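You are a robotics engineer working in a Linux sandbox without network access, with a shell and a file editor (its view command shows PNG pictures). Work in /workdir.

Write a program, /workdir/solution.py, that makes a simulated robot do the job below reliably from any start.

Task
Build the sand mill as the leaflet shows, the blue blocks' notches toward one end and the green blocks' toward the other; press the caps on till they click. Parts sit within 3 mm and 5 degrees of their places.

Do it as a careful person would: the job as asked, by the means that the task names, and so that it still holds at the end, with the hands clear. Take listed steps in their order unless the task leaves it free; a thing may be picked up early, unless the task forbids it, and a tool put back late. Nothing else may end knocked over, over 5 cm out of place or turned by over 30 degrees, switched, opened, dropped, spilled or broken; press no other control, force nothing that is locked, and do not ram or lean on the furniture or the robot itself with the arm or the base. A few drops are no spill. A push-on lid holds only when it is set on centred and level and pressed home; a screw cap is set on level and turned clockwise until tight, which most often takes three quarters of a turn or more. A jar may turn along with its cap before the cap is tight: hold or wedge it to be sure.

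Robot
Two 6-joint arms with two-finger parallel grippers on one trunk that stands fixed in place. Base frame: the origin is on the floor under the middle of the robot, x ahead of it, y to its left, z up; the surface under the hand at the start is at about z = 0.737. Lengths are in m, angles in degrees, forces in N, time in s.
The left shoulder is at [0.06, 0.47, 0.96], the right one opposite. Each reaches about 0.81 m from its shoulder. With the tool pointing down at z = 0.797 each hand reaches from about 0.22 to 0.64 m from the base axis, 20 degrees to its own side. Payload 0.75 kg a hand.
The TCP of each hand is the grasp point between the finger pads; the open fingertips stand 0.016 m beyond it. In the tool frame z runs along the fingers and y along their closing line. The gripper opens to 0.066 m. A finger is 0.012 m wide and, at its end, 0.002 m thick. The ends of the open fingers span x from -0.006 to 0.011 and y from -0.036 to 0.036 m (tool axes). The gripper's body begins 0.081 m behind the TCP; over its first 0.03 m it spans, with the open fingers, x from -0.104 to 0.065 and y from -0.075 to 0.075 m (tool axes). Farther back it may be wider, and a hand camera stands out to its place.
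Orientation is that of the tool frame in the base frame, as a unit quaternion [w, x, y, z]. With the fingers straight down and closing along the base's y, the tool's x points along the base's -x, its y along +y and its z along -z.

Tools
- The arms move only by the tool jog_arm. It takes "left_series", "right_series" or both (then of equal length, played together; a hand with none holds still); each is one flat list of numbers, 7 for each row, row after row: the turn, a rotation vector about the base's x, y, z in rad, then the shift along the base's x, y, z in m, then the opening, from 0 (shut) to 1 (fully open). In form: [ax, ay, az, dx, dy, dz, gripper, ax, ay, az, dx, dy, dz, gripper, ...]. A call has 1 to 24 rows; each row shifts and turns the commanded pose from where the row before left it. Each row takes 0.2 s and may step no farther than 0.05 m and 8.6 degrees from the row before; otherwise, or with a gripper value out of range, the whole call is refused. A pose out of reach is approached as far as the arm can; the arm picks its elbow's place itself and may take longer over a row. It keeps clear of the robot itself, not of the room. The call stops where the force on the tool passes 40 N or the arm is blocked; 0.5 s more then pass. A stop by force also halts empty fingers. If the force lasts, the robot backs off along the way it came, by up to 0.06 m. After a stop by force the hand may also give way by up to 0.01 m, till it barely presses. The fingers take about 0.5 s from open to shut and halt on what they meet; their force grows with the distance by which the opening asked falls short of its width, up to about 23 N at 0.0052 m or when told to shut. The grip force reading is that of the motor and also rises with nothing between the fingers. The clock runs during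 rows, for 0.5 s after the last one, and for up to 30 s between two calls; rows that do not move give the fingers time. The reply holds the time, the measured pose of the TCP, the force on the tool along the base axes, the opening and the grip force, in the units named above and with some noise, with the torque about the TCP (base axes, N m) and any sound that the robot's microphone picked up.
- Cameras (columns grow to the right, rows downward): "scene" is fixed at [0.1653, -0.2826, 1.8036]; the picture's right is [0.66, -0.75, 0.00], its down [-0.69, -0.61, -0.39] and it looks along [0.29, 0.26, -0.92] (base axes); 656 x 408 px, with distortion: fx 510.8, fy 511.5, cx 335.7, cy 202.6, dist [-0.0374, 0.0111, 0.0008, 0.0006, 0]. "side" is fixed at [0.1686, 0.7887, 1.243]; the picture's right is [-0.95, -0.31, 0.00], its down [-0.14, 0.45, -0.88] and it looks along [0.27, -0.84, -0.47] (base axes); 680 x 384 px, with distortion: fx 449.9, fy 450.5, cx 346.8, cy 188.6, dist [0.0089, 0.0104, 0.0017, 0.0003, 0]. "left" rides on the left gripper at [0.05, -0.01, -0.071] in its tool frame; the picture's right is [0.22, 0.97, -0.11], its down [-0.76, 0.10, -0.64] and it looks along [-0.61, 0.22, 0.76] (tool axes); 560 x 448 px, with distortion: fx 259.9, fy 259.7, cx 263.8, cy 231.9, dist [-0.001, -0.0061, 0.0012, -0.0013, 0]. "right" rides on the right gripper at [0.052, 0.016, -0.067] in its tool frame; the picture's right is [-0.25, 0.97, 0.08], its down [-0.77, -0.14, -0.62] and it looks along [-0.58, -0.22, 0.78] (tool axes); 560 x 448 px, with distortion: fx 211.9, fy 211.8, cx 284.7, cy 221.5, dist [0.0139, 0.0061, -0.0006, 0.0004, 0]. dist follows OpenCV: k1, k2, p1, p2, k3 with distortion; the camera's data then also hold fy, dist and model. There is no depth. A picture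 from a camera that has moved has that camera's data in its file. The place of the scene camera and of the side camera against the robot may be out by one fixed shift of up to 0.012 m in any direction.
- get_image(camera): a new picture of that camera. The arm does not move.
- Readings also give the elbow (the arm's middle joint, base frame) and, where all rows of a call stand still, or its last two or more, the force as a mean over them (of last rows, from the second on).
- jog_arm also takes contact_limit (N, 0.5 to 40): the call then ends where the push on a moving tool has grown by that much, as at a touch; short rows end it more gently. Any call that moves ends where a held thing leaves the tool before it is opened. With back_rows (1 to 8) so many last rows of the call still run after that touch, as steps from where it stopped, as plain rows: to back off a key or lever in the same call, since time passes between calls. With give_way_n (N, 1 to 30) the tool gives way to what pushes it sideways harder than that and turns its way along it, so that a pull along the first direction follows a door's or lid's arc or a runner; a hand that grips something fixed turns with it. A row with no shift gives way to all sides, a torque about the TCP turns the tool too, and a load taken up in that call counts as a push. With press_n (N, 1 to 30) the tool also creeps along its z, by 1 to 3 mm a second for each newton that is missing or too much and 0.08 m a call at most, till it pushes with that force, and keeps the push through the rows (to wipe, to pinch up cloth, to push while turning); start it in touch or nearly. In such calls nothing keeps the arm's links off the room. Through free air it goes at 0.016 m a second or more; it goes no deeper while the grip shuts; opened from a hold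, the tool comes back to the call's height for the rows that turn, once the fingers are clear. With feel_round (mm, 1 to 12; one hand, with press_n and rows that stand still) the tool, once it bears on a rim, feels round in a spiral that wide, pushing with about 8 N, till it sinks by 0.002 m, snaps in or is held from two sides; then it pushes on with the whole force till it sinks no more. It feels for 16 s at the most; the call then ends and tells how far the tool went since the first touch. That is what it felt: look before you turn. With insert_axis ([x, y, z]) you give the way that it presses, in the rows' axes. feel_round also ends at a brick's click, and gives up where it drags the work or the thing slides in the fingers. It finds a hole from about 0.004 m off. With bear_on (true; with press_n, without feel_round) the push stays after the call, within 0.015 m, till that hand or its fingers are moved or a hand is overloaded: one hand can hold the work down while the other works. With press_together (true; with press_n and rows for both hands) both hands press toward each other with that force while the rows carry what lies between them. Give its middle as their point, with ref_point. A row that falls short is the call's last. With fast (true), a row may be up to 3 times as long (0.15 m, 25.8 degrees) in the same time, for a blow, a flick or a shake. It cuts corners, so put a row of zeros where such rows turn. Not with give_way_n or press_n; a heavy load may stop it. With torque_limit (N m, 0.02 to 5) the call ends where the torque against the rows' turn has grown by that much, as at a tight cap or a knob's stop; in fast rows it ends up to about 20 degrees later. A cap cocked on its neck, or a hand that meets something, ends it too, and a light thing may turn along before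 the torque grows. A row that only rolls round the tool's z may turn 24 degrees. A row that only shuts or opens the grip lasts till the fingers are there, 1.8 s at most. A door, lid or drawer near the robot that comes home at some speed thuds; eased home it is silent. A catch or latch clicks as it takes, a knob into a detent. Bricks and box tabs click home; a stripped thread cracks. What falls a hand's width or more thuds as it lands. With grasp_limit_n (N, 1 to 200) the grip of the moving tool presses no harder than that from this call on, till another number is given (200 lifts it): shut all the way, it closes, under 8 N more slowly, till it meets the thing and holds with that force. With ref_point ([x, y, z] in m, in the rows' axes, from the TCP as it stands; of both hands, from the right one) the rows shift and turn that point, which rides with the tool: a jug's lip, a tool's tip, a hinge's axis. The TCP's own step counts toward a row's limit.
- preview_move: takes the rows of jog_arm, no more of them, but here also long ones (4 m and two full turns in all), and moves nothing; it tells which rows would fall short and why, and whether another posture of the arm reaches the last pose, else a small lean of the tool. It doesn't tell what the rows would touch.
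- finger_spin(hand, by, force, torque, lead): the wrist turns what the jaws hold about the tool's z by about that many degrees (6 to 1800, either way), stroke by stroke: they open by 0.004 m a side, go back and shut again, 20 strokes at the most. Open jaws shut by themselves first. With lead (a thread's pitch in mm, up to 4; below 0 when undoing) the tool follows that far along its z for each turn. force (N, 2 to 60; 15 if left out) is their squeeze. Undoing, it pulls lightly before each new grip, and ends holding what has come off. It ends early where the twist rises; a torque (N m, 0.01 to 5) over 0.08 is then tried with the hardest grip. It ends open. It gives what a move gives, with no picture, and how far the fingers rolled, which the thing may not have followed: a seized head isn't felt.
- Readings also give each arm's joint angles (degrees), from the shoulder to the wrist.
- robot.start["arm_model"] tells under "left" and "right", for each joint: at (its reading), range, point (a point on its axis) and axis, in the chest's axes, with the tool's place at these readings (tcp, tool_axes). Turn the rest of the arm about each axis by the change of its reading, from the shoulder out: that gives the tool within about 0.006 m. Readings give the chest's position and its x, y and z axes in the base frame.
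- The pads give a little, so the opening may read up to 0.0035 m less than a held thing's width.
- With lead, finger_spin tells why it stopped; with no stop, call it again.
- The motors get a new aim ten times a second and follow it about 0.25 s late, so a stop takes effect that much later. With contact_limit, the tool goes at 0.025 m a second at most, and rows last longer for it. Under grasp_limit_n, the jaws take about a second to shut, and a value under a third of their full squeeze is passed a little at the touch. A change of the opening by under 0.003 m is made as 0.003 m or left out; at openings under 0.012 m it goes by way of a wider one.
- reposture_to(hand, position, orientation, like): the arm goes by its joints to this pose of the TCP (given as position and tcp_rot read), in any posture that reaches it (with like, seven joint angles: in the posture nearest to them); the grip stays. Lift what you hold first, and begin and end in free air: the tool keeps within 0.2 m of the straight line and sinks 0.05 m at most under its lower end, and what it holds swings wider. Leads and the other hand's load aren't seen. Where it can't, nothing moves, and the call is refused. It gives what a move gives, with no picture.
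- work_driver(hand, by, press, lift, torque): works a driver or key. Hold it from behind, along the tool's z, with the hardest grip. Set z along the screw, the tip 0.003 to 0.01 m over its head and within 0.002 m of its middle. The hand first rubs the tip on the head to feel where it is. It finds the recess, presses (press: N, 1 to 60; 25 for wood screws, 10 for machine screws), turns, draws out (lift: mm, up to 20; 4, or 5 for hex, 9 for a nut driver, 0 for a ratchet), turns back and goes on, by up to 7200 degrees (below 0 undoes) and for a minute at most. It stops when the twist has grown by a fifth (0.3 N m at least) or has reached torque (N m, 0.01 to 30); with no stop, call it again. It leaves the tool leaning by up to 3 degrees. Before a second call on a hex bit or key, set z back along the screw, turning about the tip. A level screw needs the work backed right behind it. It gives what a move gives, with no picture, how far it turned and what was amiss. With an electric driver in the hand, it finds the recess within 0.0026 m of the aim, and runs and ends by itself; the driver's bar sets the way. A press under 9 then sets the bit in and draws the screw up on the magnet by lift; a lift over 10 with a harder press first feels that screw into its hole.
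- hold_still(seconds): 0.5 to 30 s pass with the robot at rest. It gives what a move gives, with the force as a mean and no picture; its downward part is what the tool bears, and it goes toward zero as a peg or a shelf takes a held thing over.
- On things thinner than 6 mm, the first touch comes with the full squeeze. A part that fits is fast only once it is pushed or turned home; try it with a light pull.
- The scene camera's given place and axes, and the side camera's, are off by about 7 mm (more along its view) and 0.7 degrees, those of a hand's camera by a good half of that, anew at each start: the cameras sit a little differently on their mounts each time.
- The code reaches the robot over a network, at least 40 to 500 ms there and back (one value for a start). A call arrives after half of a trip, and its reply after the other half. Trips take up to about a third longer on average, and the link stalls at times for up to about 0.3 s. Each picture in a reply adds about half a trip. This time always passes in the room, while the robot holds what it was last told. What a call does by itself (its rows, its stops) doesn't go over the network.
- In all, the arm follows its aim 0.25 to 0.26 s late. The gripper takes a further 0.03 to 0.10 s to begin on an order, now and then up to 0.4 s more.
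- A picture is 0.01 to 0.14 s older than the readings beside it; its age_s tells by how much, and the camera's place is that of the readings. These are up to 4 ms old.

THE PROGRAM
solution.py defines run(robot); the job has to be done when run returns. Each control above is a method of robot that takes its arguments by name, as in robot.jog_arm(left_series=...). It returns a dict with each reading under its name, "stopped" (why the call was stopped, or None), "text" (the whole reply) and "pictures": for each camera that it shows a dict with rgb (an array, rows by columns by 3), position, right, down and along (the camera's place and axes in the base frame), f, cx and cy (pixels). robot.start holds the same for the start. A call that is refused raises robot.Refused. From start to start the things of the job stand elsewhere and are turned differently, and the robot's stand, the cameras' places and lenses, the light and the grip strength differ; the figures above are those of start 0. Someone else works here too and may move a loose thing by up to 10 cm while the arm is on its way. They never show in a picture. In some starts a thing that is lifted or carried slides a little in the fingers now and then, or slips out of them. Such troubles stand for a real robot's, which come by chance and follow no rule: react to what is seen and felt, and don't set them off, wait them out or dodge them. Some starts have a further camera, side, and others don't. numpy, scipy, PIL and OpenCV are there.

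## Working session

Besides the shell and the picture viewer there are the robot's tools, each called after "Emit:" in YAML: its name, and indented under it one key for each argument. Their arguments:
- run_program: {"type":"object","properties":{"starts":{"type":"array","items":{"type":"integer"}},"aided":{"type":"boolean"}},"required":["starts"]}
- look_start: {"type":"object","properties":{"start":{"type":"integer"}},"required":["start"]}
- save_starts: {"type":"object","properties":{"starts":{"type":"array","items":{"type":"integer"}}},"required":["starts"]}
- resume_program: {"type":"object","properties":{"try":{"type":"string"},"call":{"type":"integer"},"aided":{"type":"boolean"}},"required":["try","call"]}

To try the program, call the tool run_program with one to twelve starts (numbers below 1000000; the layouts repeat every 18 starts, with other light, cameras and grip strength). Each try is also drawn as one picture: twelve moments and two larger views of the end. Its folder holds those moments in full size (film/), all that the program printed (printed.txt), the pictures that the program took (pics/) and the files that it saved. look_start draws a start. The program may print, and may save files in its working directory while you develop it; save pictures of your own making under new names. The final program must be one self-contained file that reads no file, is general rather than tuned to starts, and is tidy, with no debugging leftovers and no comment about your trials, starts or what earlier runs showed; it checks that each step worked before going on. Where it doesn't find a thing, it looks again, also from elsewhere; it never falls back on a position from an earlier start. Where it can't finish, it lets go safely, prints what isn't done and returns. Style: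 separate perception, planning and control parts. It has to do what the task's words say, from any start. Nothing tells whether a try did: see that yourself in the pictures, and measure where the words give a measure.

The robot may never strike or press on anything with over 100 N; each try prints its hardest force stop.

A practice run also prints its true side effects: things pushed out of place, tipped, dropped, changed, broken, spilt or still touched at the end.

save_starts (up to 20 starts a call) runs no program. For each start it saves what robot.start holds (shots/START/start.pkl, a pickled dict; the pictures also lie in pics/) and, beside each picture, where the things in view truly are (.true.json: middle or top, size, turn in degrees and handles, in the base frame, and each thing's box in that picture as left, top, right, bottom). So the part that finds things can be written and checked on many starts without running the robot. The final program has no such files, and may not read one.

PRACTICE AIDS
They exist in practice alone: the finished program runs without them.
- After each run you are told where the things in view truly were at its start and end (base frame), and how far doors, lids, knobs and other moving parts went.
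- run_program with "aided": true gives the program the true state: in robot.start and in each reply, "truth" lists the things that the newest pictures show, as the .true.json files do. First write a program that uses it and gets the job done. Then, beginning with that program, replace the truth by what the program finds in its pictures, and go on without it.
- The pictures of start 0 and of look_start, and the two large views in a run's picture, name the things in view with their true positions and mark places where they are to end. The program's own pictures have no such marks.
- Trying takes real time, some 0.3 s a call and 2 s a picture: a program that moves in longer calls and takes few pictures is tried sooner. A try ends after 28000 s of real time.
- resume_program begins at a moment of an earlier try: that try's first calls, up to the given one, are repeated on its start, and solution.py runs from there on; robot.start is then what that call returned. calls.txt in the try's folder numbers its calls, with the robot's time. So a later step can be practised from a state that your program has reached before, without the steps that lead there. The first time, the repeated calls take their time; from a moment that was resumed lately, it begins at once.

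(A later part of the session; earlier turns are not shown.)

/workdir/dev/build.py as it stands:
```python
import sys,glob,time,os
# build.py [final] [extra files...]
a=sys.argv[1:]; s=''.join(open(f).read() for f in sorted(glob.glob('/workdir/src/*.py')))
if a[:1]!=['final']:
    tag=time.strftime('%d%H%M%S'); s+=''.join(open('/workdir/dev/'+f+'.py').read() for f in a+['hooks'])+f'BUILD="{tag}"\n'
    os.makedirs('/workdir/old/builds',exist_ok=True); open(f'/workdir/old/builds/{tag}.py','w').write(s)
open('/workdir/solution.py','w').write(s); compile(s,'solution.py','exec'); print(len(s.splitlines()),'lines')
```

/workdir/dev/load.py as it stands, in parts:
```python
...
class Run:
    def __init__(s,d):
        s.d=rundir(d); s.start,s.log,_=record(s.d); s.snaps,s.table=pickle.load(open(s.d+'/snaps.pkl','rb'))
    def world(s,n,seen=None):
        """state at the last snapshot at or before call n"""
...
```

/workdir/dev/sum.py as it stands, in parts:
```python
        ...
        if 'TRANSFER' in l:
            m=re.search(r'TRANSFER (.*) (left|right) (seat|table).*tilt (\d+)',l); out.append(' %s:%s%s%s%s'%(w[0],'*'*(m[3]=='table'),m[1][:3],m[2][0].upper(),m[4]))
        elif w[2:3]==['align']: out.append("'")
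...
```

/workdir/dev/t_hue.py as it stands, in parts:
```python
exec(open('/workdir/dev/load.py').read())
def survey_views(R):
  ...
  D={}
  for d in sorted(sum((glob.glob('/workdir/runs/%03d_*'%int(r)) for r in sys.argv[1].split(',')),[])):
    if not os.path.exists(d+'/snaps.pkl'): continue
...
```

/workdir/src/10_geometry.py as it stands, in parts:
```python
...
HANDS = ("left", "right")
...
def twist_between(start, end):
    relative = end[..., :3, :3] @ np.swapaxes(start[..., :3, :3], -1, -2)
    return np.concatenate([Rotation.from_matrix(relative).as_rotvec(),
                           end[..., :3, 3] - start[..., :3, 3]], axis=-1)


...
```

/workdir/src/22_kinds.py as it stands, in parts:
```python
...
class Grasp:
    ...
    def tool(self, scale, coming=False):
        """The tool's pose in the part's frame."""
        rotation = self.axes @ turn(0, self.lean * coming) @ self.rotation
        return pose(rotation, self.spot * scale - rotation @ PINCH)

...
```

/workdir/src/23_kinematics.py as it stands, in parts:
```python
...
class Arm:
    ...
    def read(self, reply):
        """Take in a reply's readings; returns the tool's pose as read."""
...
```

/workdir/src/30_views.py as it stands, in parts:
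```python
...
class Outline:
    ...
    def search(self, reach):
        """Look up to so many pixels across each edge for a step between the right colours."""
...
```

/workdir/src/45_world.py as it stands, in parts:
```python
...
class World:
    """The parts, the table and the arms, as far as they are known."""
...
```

Emit:
run_program:
  starts: [7203,7204,7205,7206,7207,7208]

```text
start 7203: the program ran to its end; ended at 810 s after 605 calls; force stops 0; side effects: none; picture: runs/033_start7203/film.png
truly, at the start (base frame, m): mill base middle [0.394, -0.065, 0.84], turned 97.0 degrees; blue side block middle [0.309, 0.228, 0.77], turned -57.0 degrees; blue side block middle [0.393, 0.169, 0.77], turned 86.0 degrees; green side block middle [0.437, 0.218, 0.783], turned -86.0 degrees; green side block middle [0.53, 0.075, 0.783], turned -86.0 degrees; red paddle wheel middle [0.335, -0.259, 0.796], turned 95.0 degrees; yellow paddle wheel middle [0.344, -0.356, 0.796], turned 95.0 degrees; mill bridge middle [0.559, -0.313, 0.761], turned 9.0 degrees; sand hopper middle [0.563, -0.52, 0.772], turned 113.0 degrees; post cap middle [0.34, 0.495, 0.753], turned 133.0 degrees; post cap middle [0.495, 0.286, 0.753], turned 97.0 degrees; post cap middle [0.318, 0.096, 0.753], turned -173.0 degrees; post cap middle [0.556, 0.155, 0.753], turned 151.0 degrees; wheel rest middle [0.339, -0.305, 0.773], turned -85.0 degrees; leaflet middle [0.733, 0.012, 0.869], turned -83.0 degrees
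truly, at the end (base frame, m): mill base middle [0.395, -0.064, 0.84], turned 97.0 degrees; blue side block middle [0.43, -0.059, 0.786], turned 97.0 degrees; blue side block middle [0.358, -0.068, 0.786], turned 97.0 degrees; green side block middle [0.431, -0.06, 0.852], turned 97.0 degrees; green side block middle [0.359, -0.068, 0.852], turned 97.0 degrees; red paddle wheel middle [0.393, -0.047, 0.804], turned -83.0 degrees; yellow paddle wheel middle [0.396, -0.081, 0.883], turned -83.0 degrees; mill bridge middle [0.395, -0.063, 0.909], turned -83.0 degrees; sand hopper middle [0.394, -0.063, 0.948], turned 97.0 degrees; post cap middle [0.425, -0.013, 0.937], turned -78.0 degrees; post cap middle [0.437, -0.106, 0.937], turned 93.0 degrees; post cap middle [0.353, -0.022, 0.937], turned 51.0 degrees; post cap middle [0.364, -0.115, 0.937], turned 63.0 degrees; wheel rest middle [0.339, -0.307, 0.773], turned -85.0 degrees
truly, parts that move: sand pail handle turns from 93 (shut) to -93 (open) degrees: 93 at the start, 93 to 93 on the way, 93 at the end
The sand mill is built.

start 7204: the program ran to its end; ended at 927 s after 639 calls; force stops 0; side effects: none; picture: runs/033_start7204/film.png
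truly, at the start (base frame, m): mill base middle [0.508, -0.058, 0.834], turned -52.0 degrees; blue side block middle [0.619, 0.274, 0.769], turned 157.0 degrees; blue side block middle [0.351, 0.128, 0.769], turned -86.0 degrees; green side block middle [0.458, 0.168, 0.781], turned 83.0 degrees; green side block middle [0.618, 0.175, 0.781], turned -88.0 degrees; red paddle wheel middle [0.452, -0.243, 0.793], turned 89.0 degrees; yellow paddle wheel middle [0.449, -0.333, 0.793], turned 89.0 degrees; mill bridge middle [0.628, -0.306, 0.762], turned 103.0 degrees; sand hopper middle [0.565, -0.479, 0.771], turned -30.0 degrees; post cap middle [0.481, 0.322, 0.754], turned -44.0 degrees; post cap middle [0.56, 0.343, 0.754], turned -119.0 degrees; post cap middle [0.763, 0.303, 0.754], turned -21.0 degrees; post cap middle [0.356, 0.415, 0.754], turned 117.0 degrees; wheel rest middle [0.45, -0.286, 0.772], turned -91.0 degrees
truly, at the end (base frame, m): mill base middle [0.393, -0.058, 0.834], turned -96.0 degrees; blue side block middle [0.425, -0.062, 0.784], turned 84.0 degrees; blue side block middle [0.36, -0.055, 0.784], turned 84.0 degrees; green side block middle [0.426, -0.062, 0.845], turned 84.0 degrees; green side block middle [0.359, -0.054, 0.845], turned 84.0 degrees; red paddle wheel middle [0.394, -0.044, 0.801], turned -96.0 degrees; yellow paddle wheel middle [0.391, -0.073, 0.873], turned -96.0 degrees; mill bridge middle [0.392, -0.058, 0.897], turned 84.0 degrees; sand hopper middle [0.393, -0.058, 0.933], turned 83.0 degrees; post cap middle [0.355, -0.097, 0.923], turned 128.0 degrees; post cap middle [0.421, -0.104, 0.923], turned 115.0 degrees; post cap middle [0.364, -0.012, 0.923], turned -114.0 degrees; post cap middle [0.43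, -0.019, 0.923], turned -142.0 degrees; wheel rest middle [0.45, -0.287, 0.772], turned -91.0 degrees
truly, parts that move: sand pail handle turns from 93 (shut) to -93 (open) degrees: 93 at the start, 93 to 93 on the way, 93 at the end
Setback: left arm: the part slipped out of the fingers
Setback: the blue block isn't where it was
The sand mill is built.

start 7205: the program ran to its end; ended at 1022 s after 711 calls; force stops 0; side effects: none; picture: runs/033_start7205/film.png
truly, at the start (base frame, m): mill base middle [0.409, -0.168, 0.835], turned -110.0 degrees; blue side block middle [0.497, 0.059, 0.765], turned -56.0 degrees; blue side block middle [0.367, 0.078, 0.765], turned 104.0 degrees; green side block middle [0.315, 0.059, 0.778], turned -90.0 degrees; green side block middle [0.643, 0.127, 0.778], turned 69.0 degrees; red paddle wheel middle [0.325, -0.398, 0.791], turned 74.0 degrees; yellow paddle wheel middle [0.298, -0.491, 0.791], turned 74.0 degrees; mill bridge middle [0.553, -0.266, 0.756], turned -98.0 degrees; sand hopper middle [0.54, -0.469, 0.767], turned 156.0 degrees; post cap middle [0.369, 0.307, 0.748], turned 103.0 degrees; post cap middle [0.425, 0.226, 0.748], turned -77.0 degrees; post cap middle [0.323, 0.237, 0.748], turned 35.0 degrees; post cap middle [0.611, -0.128, 0.748], turned 46.0 degrees; wheel rest middle [0.313, -0.442, 0.768], turned -106.0 degrees
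truly, at the end (base frame, m): mill base middle [0.317, -0.005, 0.835], turned -88.0 degrees; blue side block middle [0.353, -0.004, 0.781], turned 93.0 degrees; blue side block middle [0.281, -0.007, 0.781], turned 92.0 degrees; green side block middle [0.353, -0.004, 0.847], turned 93.0 degrees; green side block middle [0.28, -0.006, 0.847], turned 92.0 degrees; red paddle wheel middle [0.317, 0.011, 0.799], turned 92.0 degrees; yellow paddle wheel middle [0.319, -0.021, 0.878], turned -88.0 degrees; mill bridge middle [0.317, -0.005, 0.904], turned -88.0 degrees; sand hopper middle [0.317, -0.005, 0.943], turned 92.0 degrees; post cap middle [0.351, 0.043, 0.932], turned 56.0 degrees; post cap middle [0.282, -0.053, 0.932], turned 104.0 degrees; post cap middle [0.355, -0.05, 0.932], turned 54.0 degrees; post cap middle [0.278, 0.04, 0.932], turned 76.0 degrees; wheel rest middle [0.312, -0.442, 0.768], turned -106.0 degrees
truly, parts that move: sand pail handle turns from 93 (shut) to -93 (open) degrees: 93 at the start, 93 to 93 on the way, 93 at the end
The sand mill is built.

start 7206: the program ran to its end; ended at 1157 s after 779 calls; force stops 0; side effects: none; picture: runs/033_start7206/film.png
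truly, at the start (base frame, m): mill base middle [0.507, -0.17, 0.836], turned -5.0 degrees; blue side block middle [0.311, -0.053, 0.764], turned 86.0 degrees; blue side block middle [0.528, -0.01, 0.764], turned 108.0 degrees; green side block middle [0.387, 0.09, 0.777], turned -100.0 degrees; green side block middle [0.525, 0.181, 0.777], turned 112.0 degrees; red paddle wheel middle [0.321, -0.251, 0.791], turned 90.0 degrees; yellow paddle wheel middle [0.321, -0.35, 0.791], turned 90.0 degrees; mill bridge middle [0.508, -0.338, 0.756], turned -179.0 degrees; sand hopper middle [0.521, -0.462, 0.766], turned -169.0 degrees; post cap middle [0.422, 0.344, 0.746], turned 138.0 degrees; post cap middle [0.55, 0.322, 0.746], turned -163.0 degrees; post cap middle [0.495, 0.323, 0.746], turned -30.0 degrees; post cap middle [0.328, 0.394, 0.746], turned -9.0 degrees; wheel rest middle [0.321, -0.298, 0.767], turned -90.0 degrees
truly, at the end (base frame, m): mill base middle [0.351, -0.03, 0.836], turned -5.0 degrees; blue side block middle [0.347, -0.067, 0.78], turned -5.0 degrees; blue side block middle [0.354, 0.007, 0.78], turned -5.0 degrees; green side block middle [0.348, -0.068, 0.848], turned -6.0 degrees; green side block middle [0.355, 0.007, 0.848], turned -5.0 degrees; red paddle wheel middle [0.368, -0.031, 0.799], turned 175.0 degrees; yellow paddle wheel middle [0.335, -0.028, 0.88], turned 174.0 degrees; mill bridge middle [0.351, -0.03, 0.907], turned 175.0 degrees; sand hopper middle [0.351, -0.03, 0.946], turned -5.0 degrees; post cap middle [0.395, -0.072, 0.935], turned 1.0 degrees; post cap middle [0.307, 0.011, 0.935], turned -106.0 degrees; post cap middle [0.3, -0.063, 0.935], turned 128.0 degrees; post cap middle [0.402, 0.002, 0.935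], turned 178.0 degrees; wheel rest middle [0.321, -0.298, 0.767], turned -90.0 degrees
truly, parts that move: sand pail handle turns from 93 (shut) to -93 (open) degrees: 93 at the start, 93 to 93 on the way, 93 at the end
Setback: the cap isn't where it was
The sand mill is built.

start 7207: the program ran to its end; ended at 1126 s after 710 calls; force stops 0; side effects: none; picture: runs/033_start7207/film.png
truly, at the start (base frame, m): mill base middle [0.426, -0.114, 0.828], turned -86.0 degrees; blue side block middle [0.314, 0.074, 0.761], turned -78.0 degrees; blue side block middle [0.564, 0.107, 0.761], turned 177.0 degrees; green side block middle [0.417, 0.372, 0.774], turned 62.0 degrees; green side block middle [0.582, -0.134, 0.774], turned 49.0 degrees; red paddle wheel middle [0.329, -0.279, 0.786], turned 92.0 degrees; yellow paddle wheel middle [0.332, -0.371, 0.786], turned 92.0 degrees; mill bridge middle [0.606, -0.317, 0.753], turned 107.0 degrees; sand hopper middle [0.415, -0.485, 0.763], turned 12.0 degrees; post cap middle [0.369, 0.138, 0.745], turned -69.0 degrees; post cap middle [0.529, -0.016, 0.745], turned -100.0 degrees; post cap middle [0.529, 0.228, 0.745], turned 89.0 degrees; post cap middle [0.486, 0.182, 0.745], turned 101.0 degrees; wheel rest middle [0.331, -0.322, 0.764], turned -88.0 degrees
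truly, at the end (base frame, m): mill base middle [0.346, -0.075, 0.828], turned -98.0 degrees; blue side block middle [0.313, -0.071, 0.777], turned 82.0 degrees; blue side block middle [0.381, -0.08, 0.777], turned 82.0 degrees; green side block middle [0.313, -0.07, 0.839], turned 82.0 degrees; green side block middle [0.381, -0.08, 0.839], turned 82.0 degrees; red paddle wheel middle [0.35, -0.061, 0.794], turned 82.0 degrees; yellow paddle wheel middle [0.346, -0.091, 0.869], turned 82.0 degrees; mill bridge middle [0.347, -0.076, 0.894], turned 82.0 degrees; sand hopper middle [0.346, -0.076, 0.93], turned 82.0 degrees; post cap middle [0.306, -0.115, 0.92], turned -57.0 degrees; post cap middle [0.318, -0.027, 0.92], turned -73.0 degrees; post cap middle [0.387, -0.036, 0.92], turned 101.0 degrees; post cap middle [0.375, -0.124, 0.92], turned 104.0 degrees; wheel rest middle [0.331, -0.323, 0.764], turned -88.0 degrees
truly, parts that move: sand pail handle turns from 93 (shut) to -93 (open) degrees: 93 at the start, 93 to 93 on the way, 93 at the end
Setback: left arm: the part slipped out of the fingers
Setback: the cap isn't where it was
The sand mill is built.

start 7208: the program ran to its end; ended at 946 s after 567 calls; force stops 0; side effects: none; picture: runs/033_start7208/film.png
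truly, at the start (base frame, m): mill base middle [0.448, -0.061, 0.839], turned 5.0 degrees; blue side block middle [0.346, 0.109, 0.77], turned -97.0 degrees; blue side block middle [0.567, 0.085, 0.77], turned -99.0 degrees; green side block middle [0.524, 0.25, 0.783], turned 81.0 degrees; green side block middle [0.277, 0.249, 0.783], turned 71.0 degrees; red paddle wheel middle [0.335, -0.236, 0.796], turned 90.0 degrees; yellow paddle wheel middle [0.336, -0.33, 0.796], turned 90.0 degrees; mill bridge middle [0.628, -0.31, 0.762], turned -86.0 degrees; sand hopper middle [0.425, -0.481, 0.772], turned 96.0 degrees; post cap middle [0.629, 0.147, 0.754], turned 37.0 degrees; post cap middle [0.627, 0.285, 0.754], turned 42.0 degrees; post cap middle [0.587, 0.19, 0.754], turned -100.0 degrees; post cap middle [0.466, 0.415, 0.754], turned -4.0 degrees; wheel rest middle [0.336, -0.28, 0.773], turned -90.0 degrees
truly, at the end (base frame, m): mill base middle [0.373, -0.077, 0.839], turned -25.0 degrees; blue side block middle [0.358, -0.109, 0.786], turned -24.0 degrees; blue side block middle [0.388, -0.044, 0.786], turned -25.0 degrees; green side block middle [0.387, -0.045, 0.85], turned -25.0 degrees; green side block middle [0.358, -0.109, 0.85], turned -25.0 degrees; red paddle wheel middle [0.387, -0.084, 0.804], turned 156.0 degrees; yellow paddle wheel middle [0.359, -0.07, 0.88], turned -25.0 degrees; mill bridge middle [0.374, -0.077, 0.906], turned -25.0 degrees; sand hopper middle [0.373, -0.077, 0.943], turned 155.0 degrees; post cap middle [0.429, -0.063, 0.933], turned 17.0 degrees; post cap middle [0.399, -0.128, 0.933], turned 60.0 degrees; post cap middle [0.347, -0.026, 0.933], turned -57.0 degrees; post cap middle [0.317, -0.09, 0.933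], turned -131.0 degrees; wheel rest middle [0.336, -0.282, 0.773], turned -90.0 degrees; sand pail handle middle [0.678, -0.521, 0.88], turned to 93.0 degrees (shut 93.0, open -93.0)
truly, parts that move: sand pail handle turns from 93 (shut) to -93 (open) degrees: 93 at the start, 93 to 93 on the way, 93 at the end
Setback: left arm: the part slipped out of the fingers
The sand mill is built.
```

Emit:
run_program:
  starts: [7209,7210,7211,7212,7213,7214]

```text
start 7209: the program ran to its end; ended at 1069 s after 662 calls; force stops 0; side effects: none; picture: runs/034_start7209/film.png
truly, at the start (base frame, m): mill base middle [0.293, -0.219, 0.85], turned 170.0 degrees; blue side block middle [0.514, -0.06, 0.776], turned -85.0 degrees; blue side block middle [0.405, 0.11, 0.776], turned 48.0 degrees; green side block middle [0.454, -0.068, 0.789], turned 94.0 degrees; green side block middle [0.278, 0.136, 0.789], turned 96.0 degrees; red paddle wheel middle [0.314, -0.42, 0.803], turned 89.0 degrees; yellow paddle wheel middle [0.312, -0.521, 0.803], turned 89.0 degrees; mill bridge middle [0.469, -0.491, 0.767], turned 165.0 degrees; sand hopper middle [0.506, -0.65, 0.778], turned 169.0 degrees; post cap middle [0.462, 0.052, 0.758], turned -61.0 degrees; post cap middle [0.486, 0.211, 0.758], turned 97.0 degrees; post cap middle [0.53, 0.121, 0.758], turned 98.0 degrees; post cap middle [0.383, 0.295, 0.758], turned -146.0 degrees; wheel rest middle [0.313, -0.468, 0.779], turned -91.0 degrees; leaflet middle [0.687, -0.228, 0.891], turned -98.0 degrees
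truly, at the end (base frame, m): mill base middle [0.3, -0.075, 0.85], turned -116.0 degrees; blue side block middle [0.265, -0.058, 0.793], turned -116.0 degrees; blue side block middle [0.334, -0.091, 0.793], turned -116.0 degrees; green side block middle [0.266, -0.058, 0.861], turned -116.0 degrees; green side block middle [0.334, -0.091, 0.861], turned -116.0 degrees; red paddle wheel middle [0.292, -0.09, 0.812], turned 65.0 degrees; yellow paddle wheel middle [0.308, -0.059, 0.894], turned -115.0 degrees; mill bridge middle [0.3, -0.075, 0.922], turned 64.0 degrees; sand hopper middle [0.3, -0.075, 0.962], turned -115.0 degrees; post cap middle [0.287, -0.015, 0.951], turned -126.0 degrees; post cap middle [0.313, -0.135, 0.951], turned 70.0 degrees; post cap middle [0.355, -0.048, 0.951], turned 75.0 degrees; post cap middle [0.245, -0.102, 0.951], turned 46.0 degrees; wheel rest middle [0.313, -0.468, 0.779], turned -91.0 degrees
truly, parts that move: sand pail handle turns from 93 (shut) to -93 (open) degrees: 93 at the start, 93 to 93 on the way, 93 at the end
Setback: the base isn't where it was
The sand mill is built.

start 7210: the program ran to its end; ended at 1280 s after 787 calls; force stops 0; side effects: none; picture: runs/034_start7210/film.png
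truly, at the start (base frame, m): mill base middle [0.467, -0.049, 0.84], turned -153.0 degrees; blue side block middle [0.284, 0.121, 0.771], turned 80.0 degrees; blue side block middle [0.504, 0.137, 0.771], turned 177.0 degrees; green side block middle [0.369, 0.168, 0.784], turned 68.0 degrees; green side block middle [0.223, -0.068, 0.784], turned -52.0 degrees; red paddle wheel middle [0.289, -0.295, 0.797], turned 80.0 degrees; yellow paddle wheel middle [0.273, -0.388, 0.797], turned 80.0 degrees; mill bridge middle [0.493, -0.196, 0.763], turned -168.0 degrees; sand hopper middle [0.475, -0.39, 0.773], turned -129.0 degrees; post cap middle [0.459, 0.212, 0.755], turned -114.0 degrees; post cap middle [0.409, 0.094, 0.755], turned -3.0 degrees; post cap middle [0.471, 0.072, 0.755], turned 175.0 degrees; post cap middle [0.351, 0.341, 0.755], turned -15.0 degrees; wheel rest middle [0.282, -0.339, 0.774], turned -100.0 degrees; sand pail handle middle [0.718, -0.552, 0.874], turned to 93.0 degrees (shut 93.0, open -93.0); sand pail middle [0.751, -0.514, 0.817], turned -41.0 degrees
truly, at the end (base frame, m): mill base middle [0.369, -0.049, 0.84], turned 162.0 degrees; blue side block middle [0.379, -0.015, 0.787], turned -18.0 degrees; blue side block middle [0.358, -0.083, 0.787], turned -18.0 degrees; green side block middle [0.379, -0.016, 0.851], turned -18.0 degrees; green side block middle [0.357, -0.083, 0.851], turned -18.0 degrees; red paddle wheel middle [0.383, -0.054, 0.804], turned -17.0 degrees; yellow paddle wheel middle [0.353, -0.044, 0.881], turned 162.0 degrees; mill bridge middle [0.369, -0.049, 0.907], turned 162.0 degrees; sand hopper middle [0.37, -0.048, 0.944], turned -18.0 degrees; post cap middle [0.336, -0.001, 0.934], turned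 117.0 degrees; post cap middle [0.423, -0.029, 0.934], turned 96.0 degrees; post cap middle [0.315, -0.069, 0.934], turned -115.0 degrees; post cap middle [0.401, -0.096, 0.934], turned 117.0 degrees; wheel rest middle [0.282, -0.34, 0.774], turned -100.0 degrees
truly, parts that move: sand pail handle turns from 93 (shut) to -93 (open) degrees: 93 at the start, 93 to 93 on the way, 93 at the end
Setback: left arm: out of reach
Setback: the cap has slid in the fingers
Setback: the cap isn't where it was
The sand mill is built.

start 7211: the program ran to its end; ended at 1130 s after 744 calls; force stops 0; side effects: none; picture: runs/034_start7211/film.png
truly, at the start (base frame, m): mill base middle [0.402, -0.168, 0.839], turned 175.0 degrees; blue side block middle [0.562, 0.278, 0.767], turned -137.0 degrees; blue side block middle [0.341, 0.116, 0.767], turned 95.0 degrees; green side block middle [0.259, 0.087, 0.781], turned 102.0 degrees; green side block middle [0.436, 0.028, 0.781], turned 30.0 degrees; red paddle wheel middle [0.322, -0.322, 0.794], turned 102.0 degrees; yellow paddle wheel middle [0.343, -0.419, 0.794], turned 102.0 degrees; mill bridge middle [0.518, -0.37, 0.759], turned -99.0 degrees; sand hopper middle [0.584, -0.596, 0.769], turned -114.0 degrees; post cap middle [0.475, 0.216, 0.75], turned -174.0 degrees; post cap middle [0.567, 0.146, 0.75], turned -5.0 degrees; post cap middle [0.343, 0.336, 0.75], turned -15.0 degrees; post cap middle [0.413, 0.113, 0.75], turned -156.0 degrees; wheel rest middle [0.332, -0.368, 0.77], turned -78.0 degrees; leaflet middle [0.742, -0.192, 0.872], turned -87.0 degrees; sand pail handle middle [0.771, -0.552, 0.873], turned to 93.0 degrees (shut 93.0, open -93.0)
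truly, at the end (base frame, m): mill base middle [0.346, -0.082, 0.839], turned 159.0 degrees; blue side block middle [0.359, -0.047, 0.784], turned -21.0 degrees; blue side block middle [0.333, -0.116, 0.784], turned -21.0 degrees; green side block middle [0.333, -0.116, 0.851], turned -21.0 degrees; green side block middle [0.36, -0.047, 0.851], turned -21.0 degrees; red paddle wheel middle [0.362, -0.086, 0.802], turned -21.0 degrees; yellow paddle wheel middle [0.331, -0.076, 0.883], turned -21.0 degrees; mill bridge middle [0.347, -0.081, 0.91], turned -21.0 degrees; sand hopper middle [0.347, -0.082, 0.949], turned 159.0 degrees; post cap middle [0.315, -0.03, 0.939], turned -113.0 degrees; post cap middle [0.404, -0.064, 0.939], turned 42.0 degrees; post cap middle [0.377, -0.133, 0.939], turned 164.0 degrees; post cap middle [0.289, -0.099, 0.939], turned -64.0 degrees; wheel rest middle [0.332, -0.368, 0.77], turned -78.0 degrees
truly, parts that move: sand pail handle turns from 93 (shut) to -93 (open) degrees: 93 at the start, 93 to 93 on the way, 93 at the end
Setback: left arm: the part slipped out of the fingers
Setback: something is in the right hand's way
Setback: something is in the right hand's way
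Setback: the cap isn't where it was
The sand mill is built.

start 7212: the program ran to its end; ended at 935 s after 656 calls; force stops 0; side effects: none; picture: runs/034_start7212/film.png
truly, at the start (base frame, m): mill base middle [0.457, 0.006, 0.847], turned -84.0 degrees; blue side block middle [0.587, 0.272, 0.773], turned 7.0 degrees; blue side block middle [0.445, 0.198, 0.773], turned -79.0 degrees; green side block middle [0.299, 0.242, 0.786], turned 89.0 degrees; green side block middle [0.213, 0.218, 0.786], turned 101.0 degrees; red paddle wheel middle [0.427, -0.215, 0.8], turned 68.0 degrees; yellow paddle wheel middle [0.388, -0.31, 0.8], turned 68.0 degrees; mill bridge middle [0.559, -0.295, 0.764], turned -97.0 degrees; sand hopper middle [0.564, -0.441, 0.775], turned -22.0 degrees; post cap middle [0.335, 0.084, 0.755], turned -90.0 degrees; post cap middle [0.398, 0.205, 0.755], turned -153.0 degrees; post cap middle [0.492, 0.342, 0.755], turned 103.0 degrees; post cap middle [0.427, 0.443, 0.755], turned 91.0 degrees; wheel rest middle [0.409, -0.26, 0.776], turned -112.0 degrees
truly, at the end (base frame, m): mill base middle [0.329, -0.029, 0.847], turned -93.0 degrees; blue side block middle [0.368, -0.031, 0.79], turned 87.0 degrees; blue side block middle [0.291, -0.027, 0.79], turned 87.0 degrees; green side block middle [0.368, -0.032, 0.859], turned 87.0 degrees; green side block middle [0.29, -0.027, 0.859], turned 87.0 degrees; red paddle wheel middle [0.33, -0.011, 0.809], turned -93.0 degrees; yellow paddle wheel middle [0.327, -0.047, 0.892], turned -94.0 degrees; mill bridge middle [0.329, -0.028, 0.919], turned -93.0 degrees; sand hopper middle [0.329, -0.027, 0.96], turned 87.0 degrees; post cap middle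 [0.294, 0.022, 0.949], turned -94.0 degrees; post cap middle [0.364, -0.08, 0.949], turned 97.0 degrees; post cap middle [0.288, -0.075, 0.949], turned -89.0 degrees; post cap middle [0.37, 0.018, 0.949], turned -120.0 degrees; wheel rest middle [0.408, -0.261, 0.776], turned -112.0 degrees
truly, parts that move: sand pail handle turns from 93 (shut) to -93 (open) degrees: 93 at the start, 93 to 93 on the way, 93 at the end
The sand mill is built.

start 7213: the program ran to its end; ended at 1039 s after 788 calls; force stops 0; side effects: none; picture: runs/034_start7213/film.png
truly, at the start (base frame, m): mill base middle [0.473, -0.069, 0.825], turned -157.0 degrees; blue side block middle [0.531, 0.207, 0.757], turned -110.0 degrees; blue side block middle [0.45, 0.166, 0.757], turned -92.0 degrees; green side block middle [0.368, 0.085, 0.769], turned -77.0 degrees; green side block middle [0.64, 0.042, 0.769], turned -87.0 degrees; red paddle wheel middle [0.333, -0.28, 0.782], turned 98.0 degrees; yellow paddle wheel middle [0.345, -0.374, 0.782], turned 98.0 degrees; mill bridge middle [0.608, -0.26, 0.749], turned 44.0 degrees; sand hopper middle [0.461, -0.536, 0.759], turned -6.0 degrees; post cap middle [0.36, 0.36, 0.74], turned 29.0 degrees; post cap middle [0.449, 0.074, 0.74], turned -32.0 degrees; post cap middle [0.642, 0.351, 0.74], turned 54.0 degrees; post cap middle [0.534, 0.298, 0.74], turned -83.0 degrees; wheel rest middle [0.339, -0.324, 0.76], turned -82.0 degrees
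truly, at the end (base frame, m): mill base middle [0.42, -0.074, 0.825], turned -158.0 degrees; blue side block middle [0.407, -0.041, 0.772], turned 22.0 degrees; blue side block middle [0.434, -0.107, 0.772], turned 22.0 degrees; green side block middle [0.434, -0.107, 0.836], turned 22.0 degrees; green side block middle [0.407, -0.041, 0.836], turned 22.0 degrees; red paddle wheel middle [0.435, -0.069, 0.79], turned 22.0 degrees; yellow paddle wheel middle [0.406, -0.08, 0.867], turned -158.0 degrees; mill bridge middle [0.421, -0.074, 0.892], turned -158.0 degrees; sand hopper middle [0.421, -0.073, 0.93], turned -158.0 degrees; post cap middle [0.449, -0.025, 0.919], turned -62.0 degrees; post cap middle [0.392, -0.124, 0.919], turned -110.0 degrees; post cap middle [0.475, -0.09, 0.919], turned -23.0 degrees; post cap middle [0.365, -0.058, 0.919], turned -136.0 degrees; wheel rest middle [0.339, -0.325, 0.76], turned -83.0 degrees
truly, parts that move: sand pail handle turns from 93 (shut) to -93 (open) degrees: 93 at the start, 93 to 93 on the way, 93 at the end
The sand mill is built.

start 7214: the program ran to its end; ended at 993 s after 646 calls; force stops 0; side effects: none; picture: runs/034_start7214/film.png
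truly, at the start (base frame, m): mill base middle [0.391, -0.145, 0.836], turned -69.0 degrees; blue side block middle [0.224, 0.081, 0.763], turned -85.0 degrees; blue side block middle [0.587, 0.006, 0.763], turned -95.0 degrees; green side block middle [0.388, 0.148, 0.776], turned 104.0 degrees; green side block middle [0.607, 0.194, 0.776], turned 99.0 degrees; red paddle wheel middle [0.33, -0.34, 0.79], turned 83.0 degrees; yellow paddle wheel middle [0.318, -0.44, 0.79], turned 83.0 degrees; mill bridge middle [0.507, -0.418, 0.754], turned -68.0 degrees; sand hopper middle [0.596, -0.563, 0.765], turned 35.0 degrees; post cap middle [0.44, 0.259, 0.745], turned -35.0 degrees; post cap middle [0.387, 0.25, 0.745], turned -115.0 degrees; post cap middle [0.354, 0.096, 0.745], turned 38.0 degrees; post cap middle [0.633, 0.304, 0.745], turned -76.0 degrees; wheel rest middle [0.325, -0.387, 0.766], turned -97.0 degrees
truly, at the end (base frame, m): mill base middle [0.375, -0.048, 0.836], turned -32.0 degrees; blue side block middle [0.395, -0.017, 0.779], turned 148.0 degrees; blue side block middle [0.356, -0.08, 0.779], turned 148.0 degrees; green side block middle [0.356, -0.08, 0.847], turned 148.0 degrees; green side block middle [0.395, -0.017, 0.847], turned 149.0 degrees; red paddle wheel middle [0.361, -0.04, 0.798], turned 148.0 degrees; yellow paddle wheel middle [0.39, -0.057, 0.88], turned 148.0 degrees; mill bridge middle [0.376, -0.049, 0.907], turned -31.0 degrees; sand hopper middle [0.375, -0.049, 0.947], turned -32.0 degrees; post cap middle [0.397, -0.106, 0.936], turned 13.0 degrees; post cap middle [0.354, 0.009, 0.936], turned 9.0 degrees; post cap middle [0.436, -0.041, 0.936], turned 112.0 degrees; post cap middle [0.315, -0.055,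 0.936], turned -66.0 degrees; wheel rest middle [0.324, -0.388, 0.766], turned -97.0 degrees
truly, parts that move: sand pail handle turns from 93 (shut) to -93 (open) degrees: 93 at the start, 93 to 93 on the way, 93 at the end
Setback: the blue block has slid too far in the fingers
Setback: the cap isn't where it was
The sand mill is built.
```

```bash
cd /workdir; ls runs/033_start7207 runs/033_start7207/film; cmp solution.py old/final_a.py && echo same
```

```text
runs/033_start7207:
calls.txt
film
film.png
pics
printed.txt
solution.py

runs/033_start7207/film:
00_0s.png
01_48s.png
02_101s.png
03_177s.png
04_282s.png
05_417s.png
06_543s.png
07_674s.png
08_803s.png
09_902s.png
10_1011s.png
11_1126s.png
same
```

```bash
cd /workdir; head -c 600 runs/034_start7211/calls.txt; echo; sed -n 200,203p runs/034_start7211/calls.txt | cut -c1-220; cat runs/034_start7211/printed.txt; ls runs/034_start7211/pics | sed -n 100,106p; grep -i "stop\|reach\|heard" runs/034_start721[01]/calls.txt | cut -c1-200 | head -20
```

```text
1 0.8 s reposture_to
2 4.3 s jog_arm
3 5.1 s reposture_to
4 5.9 s reposture_to
5 8.2 s jog_arm
6 9.0 s reposture_to
7 9.1 s get_image
8 9.3 s get_image
9 11.8 s jog_arm
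10 12.6 s reposture_to
11 12.7 s get_image
12 16.4 s jog_arm
13 17.2 s reposture_to
14 17.4 s get_image
15 21.0 s jog_arm
16 21.9 s reposture_to
17 22.0 s get_image
18 27.4 s jog_arm
19 29.9 s jog_arm
20 30.7 s reposture_to
21 30.8 s get_image
22 35.9 s jog_arm
23 36.7 s reposture_to
24 36.8 s get_image
25 38.3 s jog_arm
26 38.4 s get_image
27 39.9 s jog_arm
28 40.0 s get_image
29 41.5 s jog_arm
30 41.5 s get_image
31 44.4 s jo
200 371.9 s get_image
201 376.5 s jog_arm
202 377.3 s reposture_to
203 377.4 s get_image
Setback: left arm: the part slipped out of the fingers
Setback: something is in the right hand's way
Setback: something is in the right hand's way
Setback: the cap isn't where it was
The sand mill is built.
163_left.png
164_scene.json
164_scene.png
165_side.json
165_side.png
172_right.json
172_right.png
```

View /workdir/runs/034_start7211/film.png

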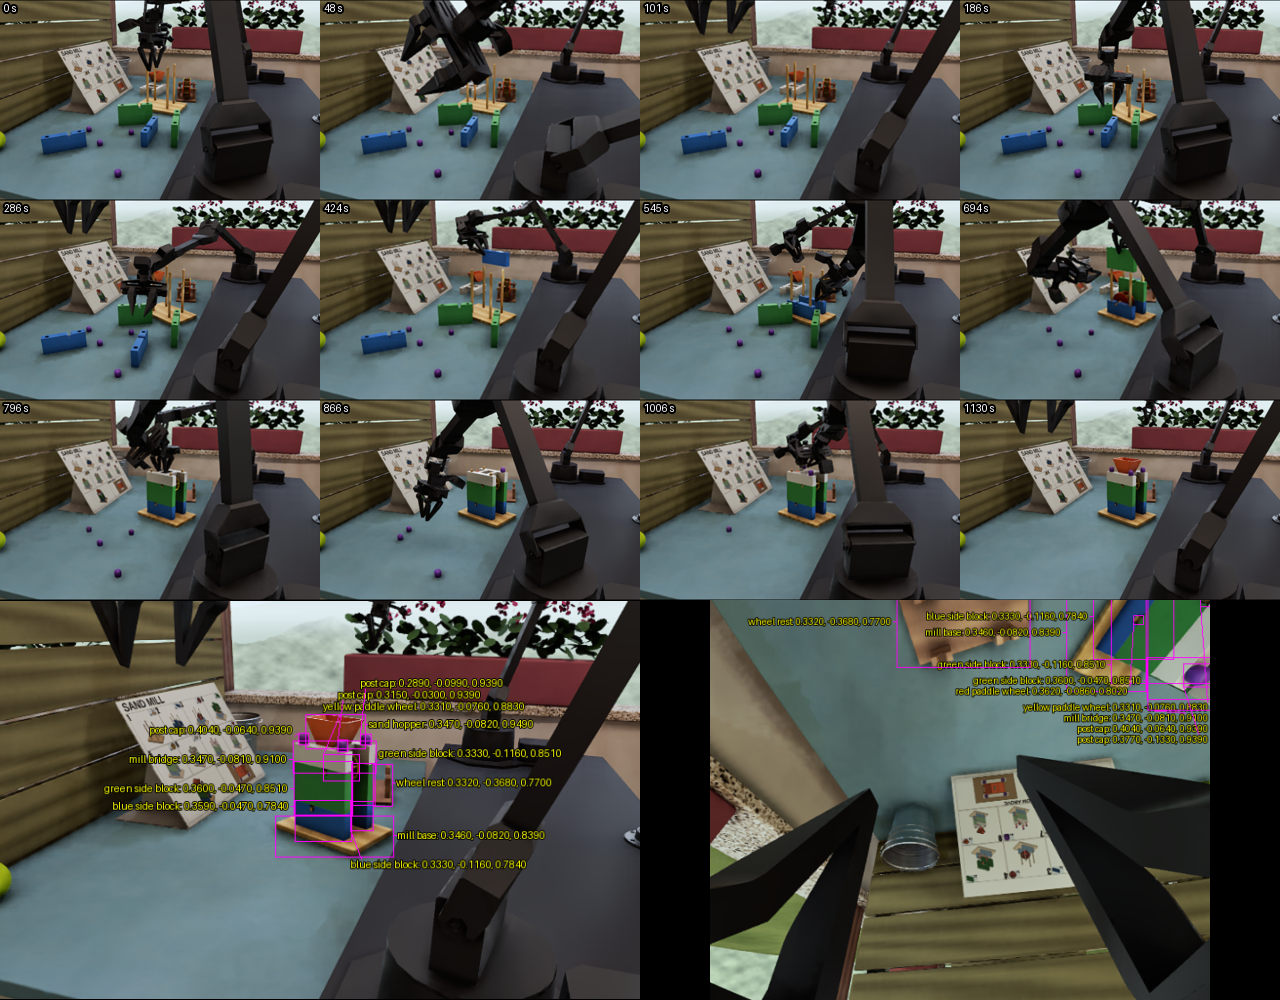

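```bash
cd /workdir; ls runs/034_start7211/pics/*.png | xargs -n1 basename | sed 's/.png//' | awk -F_ '$1>=130 && $1<=250' | tr '\n' ' '; cat > /tmp/m.py <<'E'
import cv2,glob,sys,numpy as np
d=sys.argv[1]; ims=[]
for n in sys.argv[2:]:
    f=glob.glob(f'{d}/pics/{int(n):03d}_*.png')[0]; im=cv2.resize(cv2.imread(f),(420,336)); cv2.putText(im,n,(5,20),0,.7,(0,255,255),2); ims.append(im)
while len(ims)%3: ims.append(0*ims[0])
cv2.imwrite('/workdir/out/a.png',np.vstack([np.hstack(ims[i:i+3]) for i in range(0,len(ims),3)]))
E
sed -n 166,182p runs/034_start7211/calls.txt | tr '\n' ';'
```

```text
132_left 138_left 141_left 148_left 150_left 153_left 158_left 163_left 164_scene 165_side 172_right 174_right 176_right 180_scene 181_side 185_scene 186_side 189_left 194_left 198_left 205_right 207_right 209_right 213_scene 214_side 218_scene 219_side 222_left 227_left 231_left 238_right 240_right 242_right 249_right 166 303.6 s reposture_to;167 308.9 s jog_arm;168 309.8 s reposture_to;169 309.9 s get_image;170 314.4 s jog_arm;171 315.2 s reposture_to;172 315.4 s get_image;173 318.9 s jog_arm;174 319.7 s reposture_to;175 337.2 s jog_arm;176 338.6 s jog_arm;177 339.4 s reposture_to;178 339.5 s get_image;179 341.3 s jog_arm;180 341.4 s get_image;181 343.2 s jog_arm;182 343.3 s get_image;
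```

```bash
cd /workdir; python3 /tmp/m.py runs/034_start7211 172 174 176 205 207 209 238 240 242
```

```text
(no output)
```

View /workdir/out/a.png

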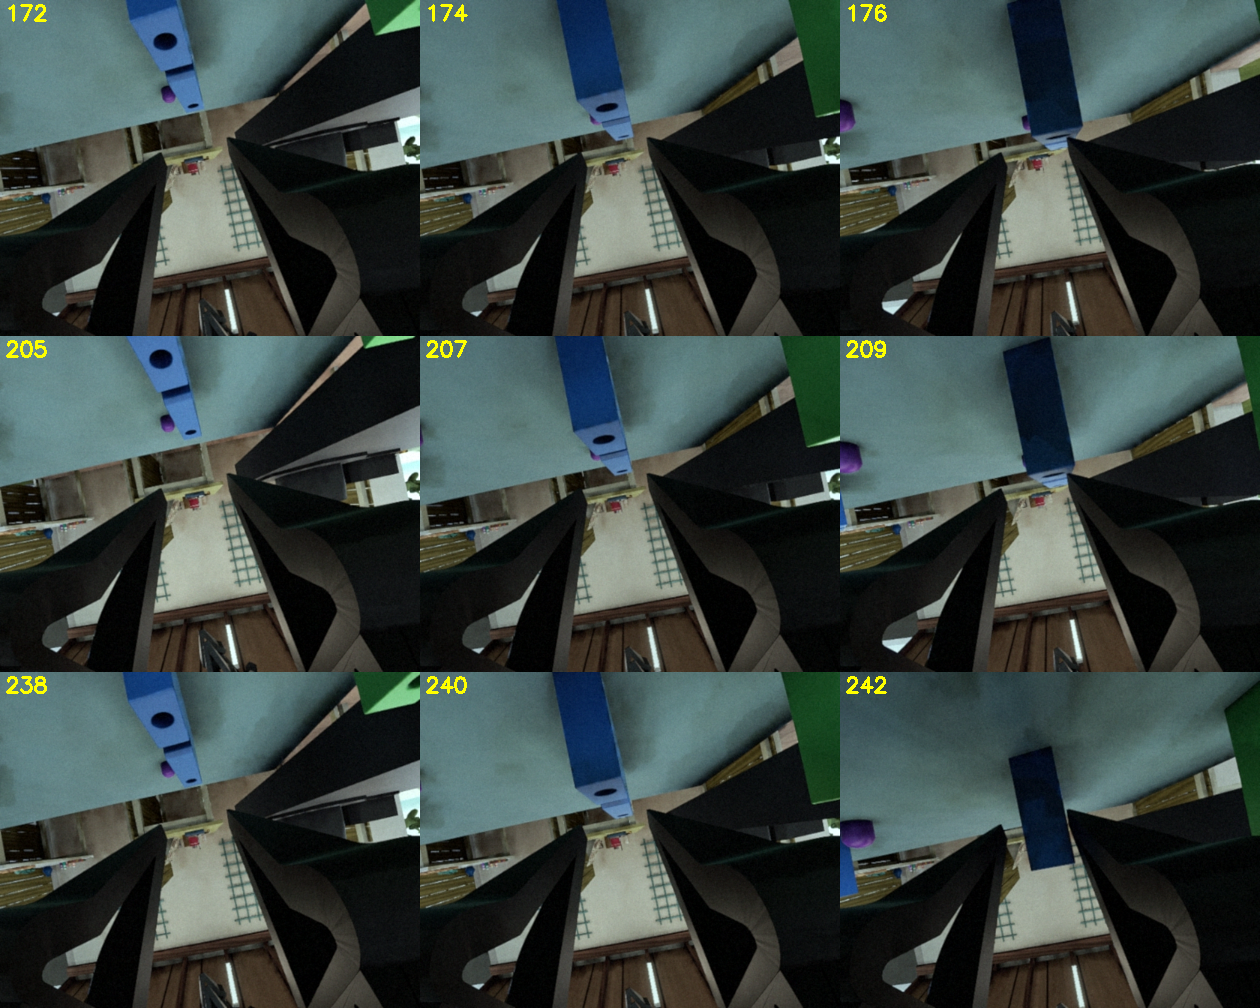

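```bash
cd /workdir; python3 dev/build.py
```

```text
2719 lines
```

Emit:
run_program:
  starts: [7210,7211]
  aided: true

```text
start 7210: the program ran to its end; ended at 1080 s after 656 calls; force stops 0; side effects: none; picture: runs/035_start7210/film.png
truly, at the start (base frame, m): mill base middle [0.467, -0.049, 0.84], turned -153.0 degrees; blue side block middle [0.284, 0.121, 0.771], turned 80.0 degrees; blue side block middle [0.504, 0.137, 0.771], turned 177.0 degrees; green side block middle [0.369, 0.168, 0.784], turned 68.0 degrees; green side block middle [0.223, -0.068, 0.784], turned -52.0 degrees; red paddle wheel middle [0.289, -0.295, 0.797], turned 80.0 degrees; yellow paddle wheel middle [0.273, -0.388, 0.797], turned 80.0 degrees; mill bridge middle [0.493, -0.196, 0.763], turned -168.0 degrees; sand hopper middle [0.475, -0.39, 0.773], turned -129.0 degrees; post cap middle [0.459, 0.212, 0.755], turned -114.0 degrees; post cap middle [0.409, 0.094, 0.755], turned -3.0 degrees; post cap middle [0.471, 0.072, 0.755], turned 175.0 degrees; post cap middle [0.351, 0.341, 0.755], turned -15.0 degrees; wheel rest middle [0.282, -0.339, 0.774], turned -100.0 degrees; sand pail handle middle [0.718, -0.552, 0.874], turned to 93.0 degrees (shut 93.0, open -93.0); sand pail middle [0.751, -0.514, 0.817], turned -41.0 degrees
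truly, at the end (base frame, m): mill base middle [0.366, -0.047, 0.84], turned 163.0 degrees; blue side block middle [0.377, -0.013, 0.787], turned -17.0 degrees; blue side block middle [0.356, -0.082, 0.787], turned -17.0 degrees; green side block middle [0.378, -0.013, 0.851], turned -17.0 degrees; green side block middle [0.356, -0.081, 0.851], turned -17.0 degrees; red paddle wheel middle [0.381, -0.054, 0.804], turned 164.0 degrees; yellow paddle wheel middle [0.352, -0.041, 0.881], turned 162.0 degrees; mill bridge middle [0.366, -0.048, 0.907], turned 163.0 degrees; sand hopper middle [0.366, -0.047, 0.944], turned -17.0 degrees; post cap middle [0.334, 0.0, 0.934], turned 117.0 degrees; post cap middle [0.399, -0.095, 0.934], turned 67.0 degrees; post cap middle [0.313, -0.068, 0.934], turned -112.0 degrees; post cap middle [0.42, -0.027, 0.934], turned -156.0 degrees; wheel rest middle [0.282, -0.339, 0.774], turned -100.0 degrees
truly, parts that move: sand pail handle turns from 93 (shut) to -93 (open) degrees: 93 at the start, 93 to 93 on the way, 93 at the end
Setback: the cap isn't where it was
The sand mill is built.
cpu 91 pics 234 calls 656 setbacks 1

start 7211: the program ran to its end; ended at 974 s after 664 calls; force stops 0; side effects: none; picture: runs/035_start7211/film.png
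truly, at the start (base frame, m): mill base middle [0.402, -0.168, 0.839], turned 175.0 degrees; blue side block middle [0.562, 0.278, 0.767], turned -137.0 degrees; blue side block middle [0.341, 0.116, 0.767], turned 95.0 degrees; green side block middle [0.259, 0.087, 0.781], turned 102.0 degrees; green side block middle [0.436, 0.028, 0.781], turned 30.0 degrees; red paddle wheel middle [0.322, -0.322, 0.794], turned 102.0 degrees; yellow paddle wheel middle [0.343, -0.419, 0.794], turned 102.0 degrees; mill bridge middle [0.518, -0.37, 0.759], turned -99.0 degrees; sand hopper middle [0.584, -0.596, 0.769], turned -114.0 degrees; post cap middle [0.475, 0.216, 0.75], turned -174.0 degrees; post cap middle [0.567, 0.146, 0.75], turned -5.0 degrees; post cap middle [0.343, 0.336, 0.75], turned -15.0 degrees; post cap middle [0.413, 0.113, 0.75], turned -156.0 degrees; wheel rest middle [0.332, -0.368, 0.77], turned -78.0 degrees; leaflet middle [0.742, -0.192, 0.872], turned -87.0 degrees; sand pail handle middle [0.771, -0.552, 0.873], turned to 93.0 degrees (shut 93.0, open -93.0)
truly, at the end (base frame, m): mill base middle [0.367, -0.08, 0.839], turned 159.0 degrees; blue side block middle [0.38, -0.045, 0.784], turned 158.0 degrees; blue side block middle [0.353, -0.114, 0.784], turned 159.0 degrees; green side block middle [0.381, -0.045, 0.851], turned 159.0 degrees; green side block middle [0.353, -0.115, 0.851], turned 159.0 degrees; red paddle wheel middle [0.351, -0.072, 0.802], turned -21.0 degrees; yellow paddle wheel middle [0.383, -0.086, 0.883], turned 159.0 degrees; mill bridge middle [0.367, -0.08, 0.91], turned -21.0 degrees; sand hopper middle [0.366, -0.08, 0.949], turned -22.0 degrees; post cap middle [0.398, -0.132, 0.939], turned -128.0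 degrees; post cap middle [0.309, -0.097, 0.939], turned -43.0 degrees; post cap middle [0.336, -0.028, 0.939], turned 162.0 degrees; post cap middle [0.425, -0.063, 0.939], turned -172.0 degrees; wheel rest middle [0.332, -0.368, 0.77], turned -78.0 degrees
truly, parts that move: sand pail handle turns from 93 (shut) to -93 (open) degrees: 93 at the start, 93 to 93 on the way, 93 at the end
The sand mill is built.
cpu 89 pics 238 calls 664 setbacks 0
```

```bash
cd /workdir; cp old/final_a.py solution.py; for s in 7210 7211; do echo "== $s"; grep -B6 "SETBACK" runs/035_start$s/log.txt | cut -c1-150 | grep -v "^--"; done
```

```text
== 7210
 545 892 release
 546 894 grip 31.6 -> 31.5
 549 895 see ss bas 60/89 d[-0. -0. 0.] e[2.4 -1.5 -1.8]-0.4
 549 895 TRANSFER cap left seat cost 3.9 from [354.5 340.5] to [421.7 -28.3] spot [-1.7 0. 12. ] tilt 34 lean 0
 549 895 seize
 555 911 see l cap 0 d[0. 0. 0.] e[-55.5 39.5 -1.4] slack[0. 0. 0.]
 555 911 !!SETBACK the cap isn't where it was
== 7211
```

```bash
cd /workdir && export OMP_NUM_THREADS=1 OPENBLAS_NUM_THREADS=1 && sed -n '/^class Grasp/,/^def fan/p' src/22_kinds.py | grep -n -A4 "def opening"; cat > dev/t_lat.py <<'E'
exec(open('/workdir/dev/load.py').read())
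import re
rows=[]; fails=[]
for d in sorted(sum((glob.glob('/workdir/runs/%03d_*'%int(r)) for r in sys.argv[1].split(',')),[])):
    if not os.path.exists(d+'/snaps.pkl'): continue
    R=Run(d); W0=World(R.start); W,_,_=R.world(R.snaps[0]['n'])
    for a,b in zip(W0.arms,W.arms):
        if np.allclose(a.mount,b.mount): fails.append(d[-8:]+a.name)
        if '7211' in d: print('mount',twist_between(a.mount,b.mount)*U)
    L=open(d+'/log.txt').read().split('\n'); on=False
    for l in L:
        if ' TRANSFER ' in l: kind,side=re.search(r'TRANSFER (.*) (left|right) ',l).groups(); g=[]
        if l.endswith(' seize'): on=True
        if on and ' glide ' in l:
            n=int(l.split()[0]); a=W.arms[HANDS.index(side)]; a.read(R.log[n-1][2]); m=np.array(re.search(r'miss \[(.*?)\]',l).group(1).split(),float); g.append(m[3:]@a.tool()[:3,1])
        if on and ' settle ' in l: last=np.array(re.search(r'\[(.*?)\]',l).group(1).split(),float)[3:]@a.tool()[:3,1]
        if on and (' grip ' in l or 'SETB' in l):
            on=False
            if g: rows.append((kind,d[-8:],n,g[-2] if len(g)>1 else np.nan,g[-1],'SETB' in l and 'way' in l))
print('mount fails',fails)
for k in sorted({r[0] for r in rows}):
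    A=np.array([r[3:5] for r in rows if r[0]==k]); print(k,len(A),np.nanpercentile(abs(A),[50,90,99,100],axis=0).T.ravel())
print([r for r in rows if abs(r[4])>3.5 or r[5]])
E
python3 dev/t_lat.py 22,23,25,30,31,32,35 2>&1 | sed 's/np.float64//g' | cut -c1-900
```

```text
19:    def opening(self, scale):
20-        return min(self.width * scale + (6 if self.snug else 14 + 20 * abs(self.lean)) * MM, FULL_OPENING)
21-
22-    def as_held(self, hold, scale):
23-        """The grasp as it has turned out, with the part at this pose of the tool's frame."""
numpy/lib/_nanfunctions_impl.py:1617: RuntimeWarning: All-NaN slice encountered
  return fnb._ureduce(a,
mount [-0.05 -0.09  0.14 -0.88  0.94  0.06]
mount [ 0.02 -0.36  0.05 -5.42 -0.76  3.61]
mount fails []
base 82 [0.41 1.06 2.28 2.46 0.69 1.46 2.46 2.74]
blue block 183 [0.31 1.08 3.04 3.3  0.62 1.48 2.51 2.74]
bridge 55 [ nan  nan  nan  nan 0.39 1.18 2.03 2.41]
cap 197 [0.85 1.36 1.59 1.62 0.59 1.52 2.22 2.32]
green block 136 [0.54 1.83 2.5  2.56 0.71 1.4  2.47 2.93]
hopper 51 [ nan  nan  nan  nan 0.65 1.44 2.37 2.71]
red wheel 52 [ nan  nan  nan  nan 0.4  1.07 1.78 1.82]
yellow wheel 49 [ nan  nan  nan  nan 0.41 1.08 1.65 1.65]
[]
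```

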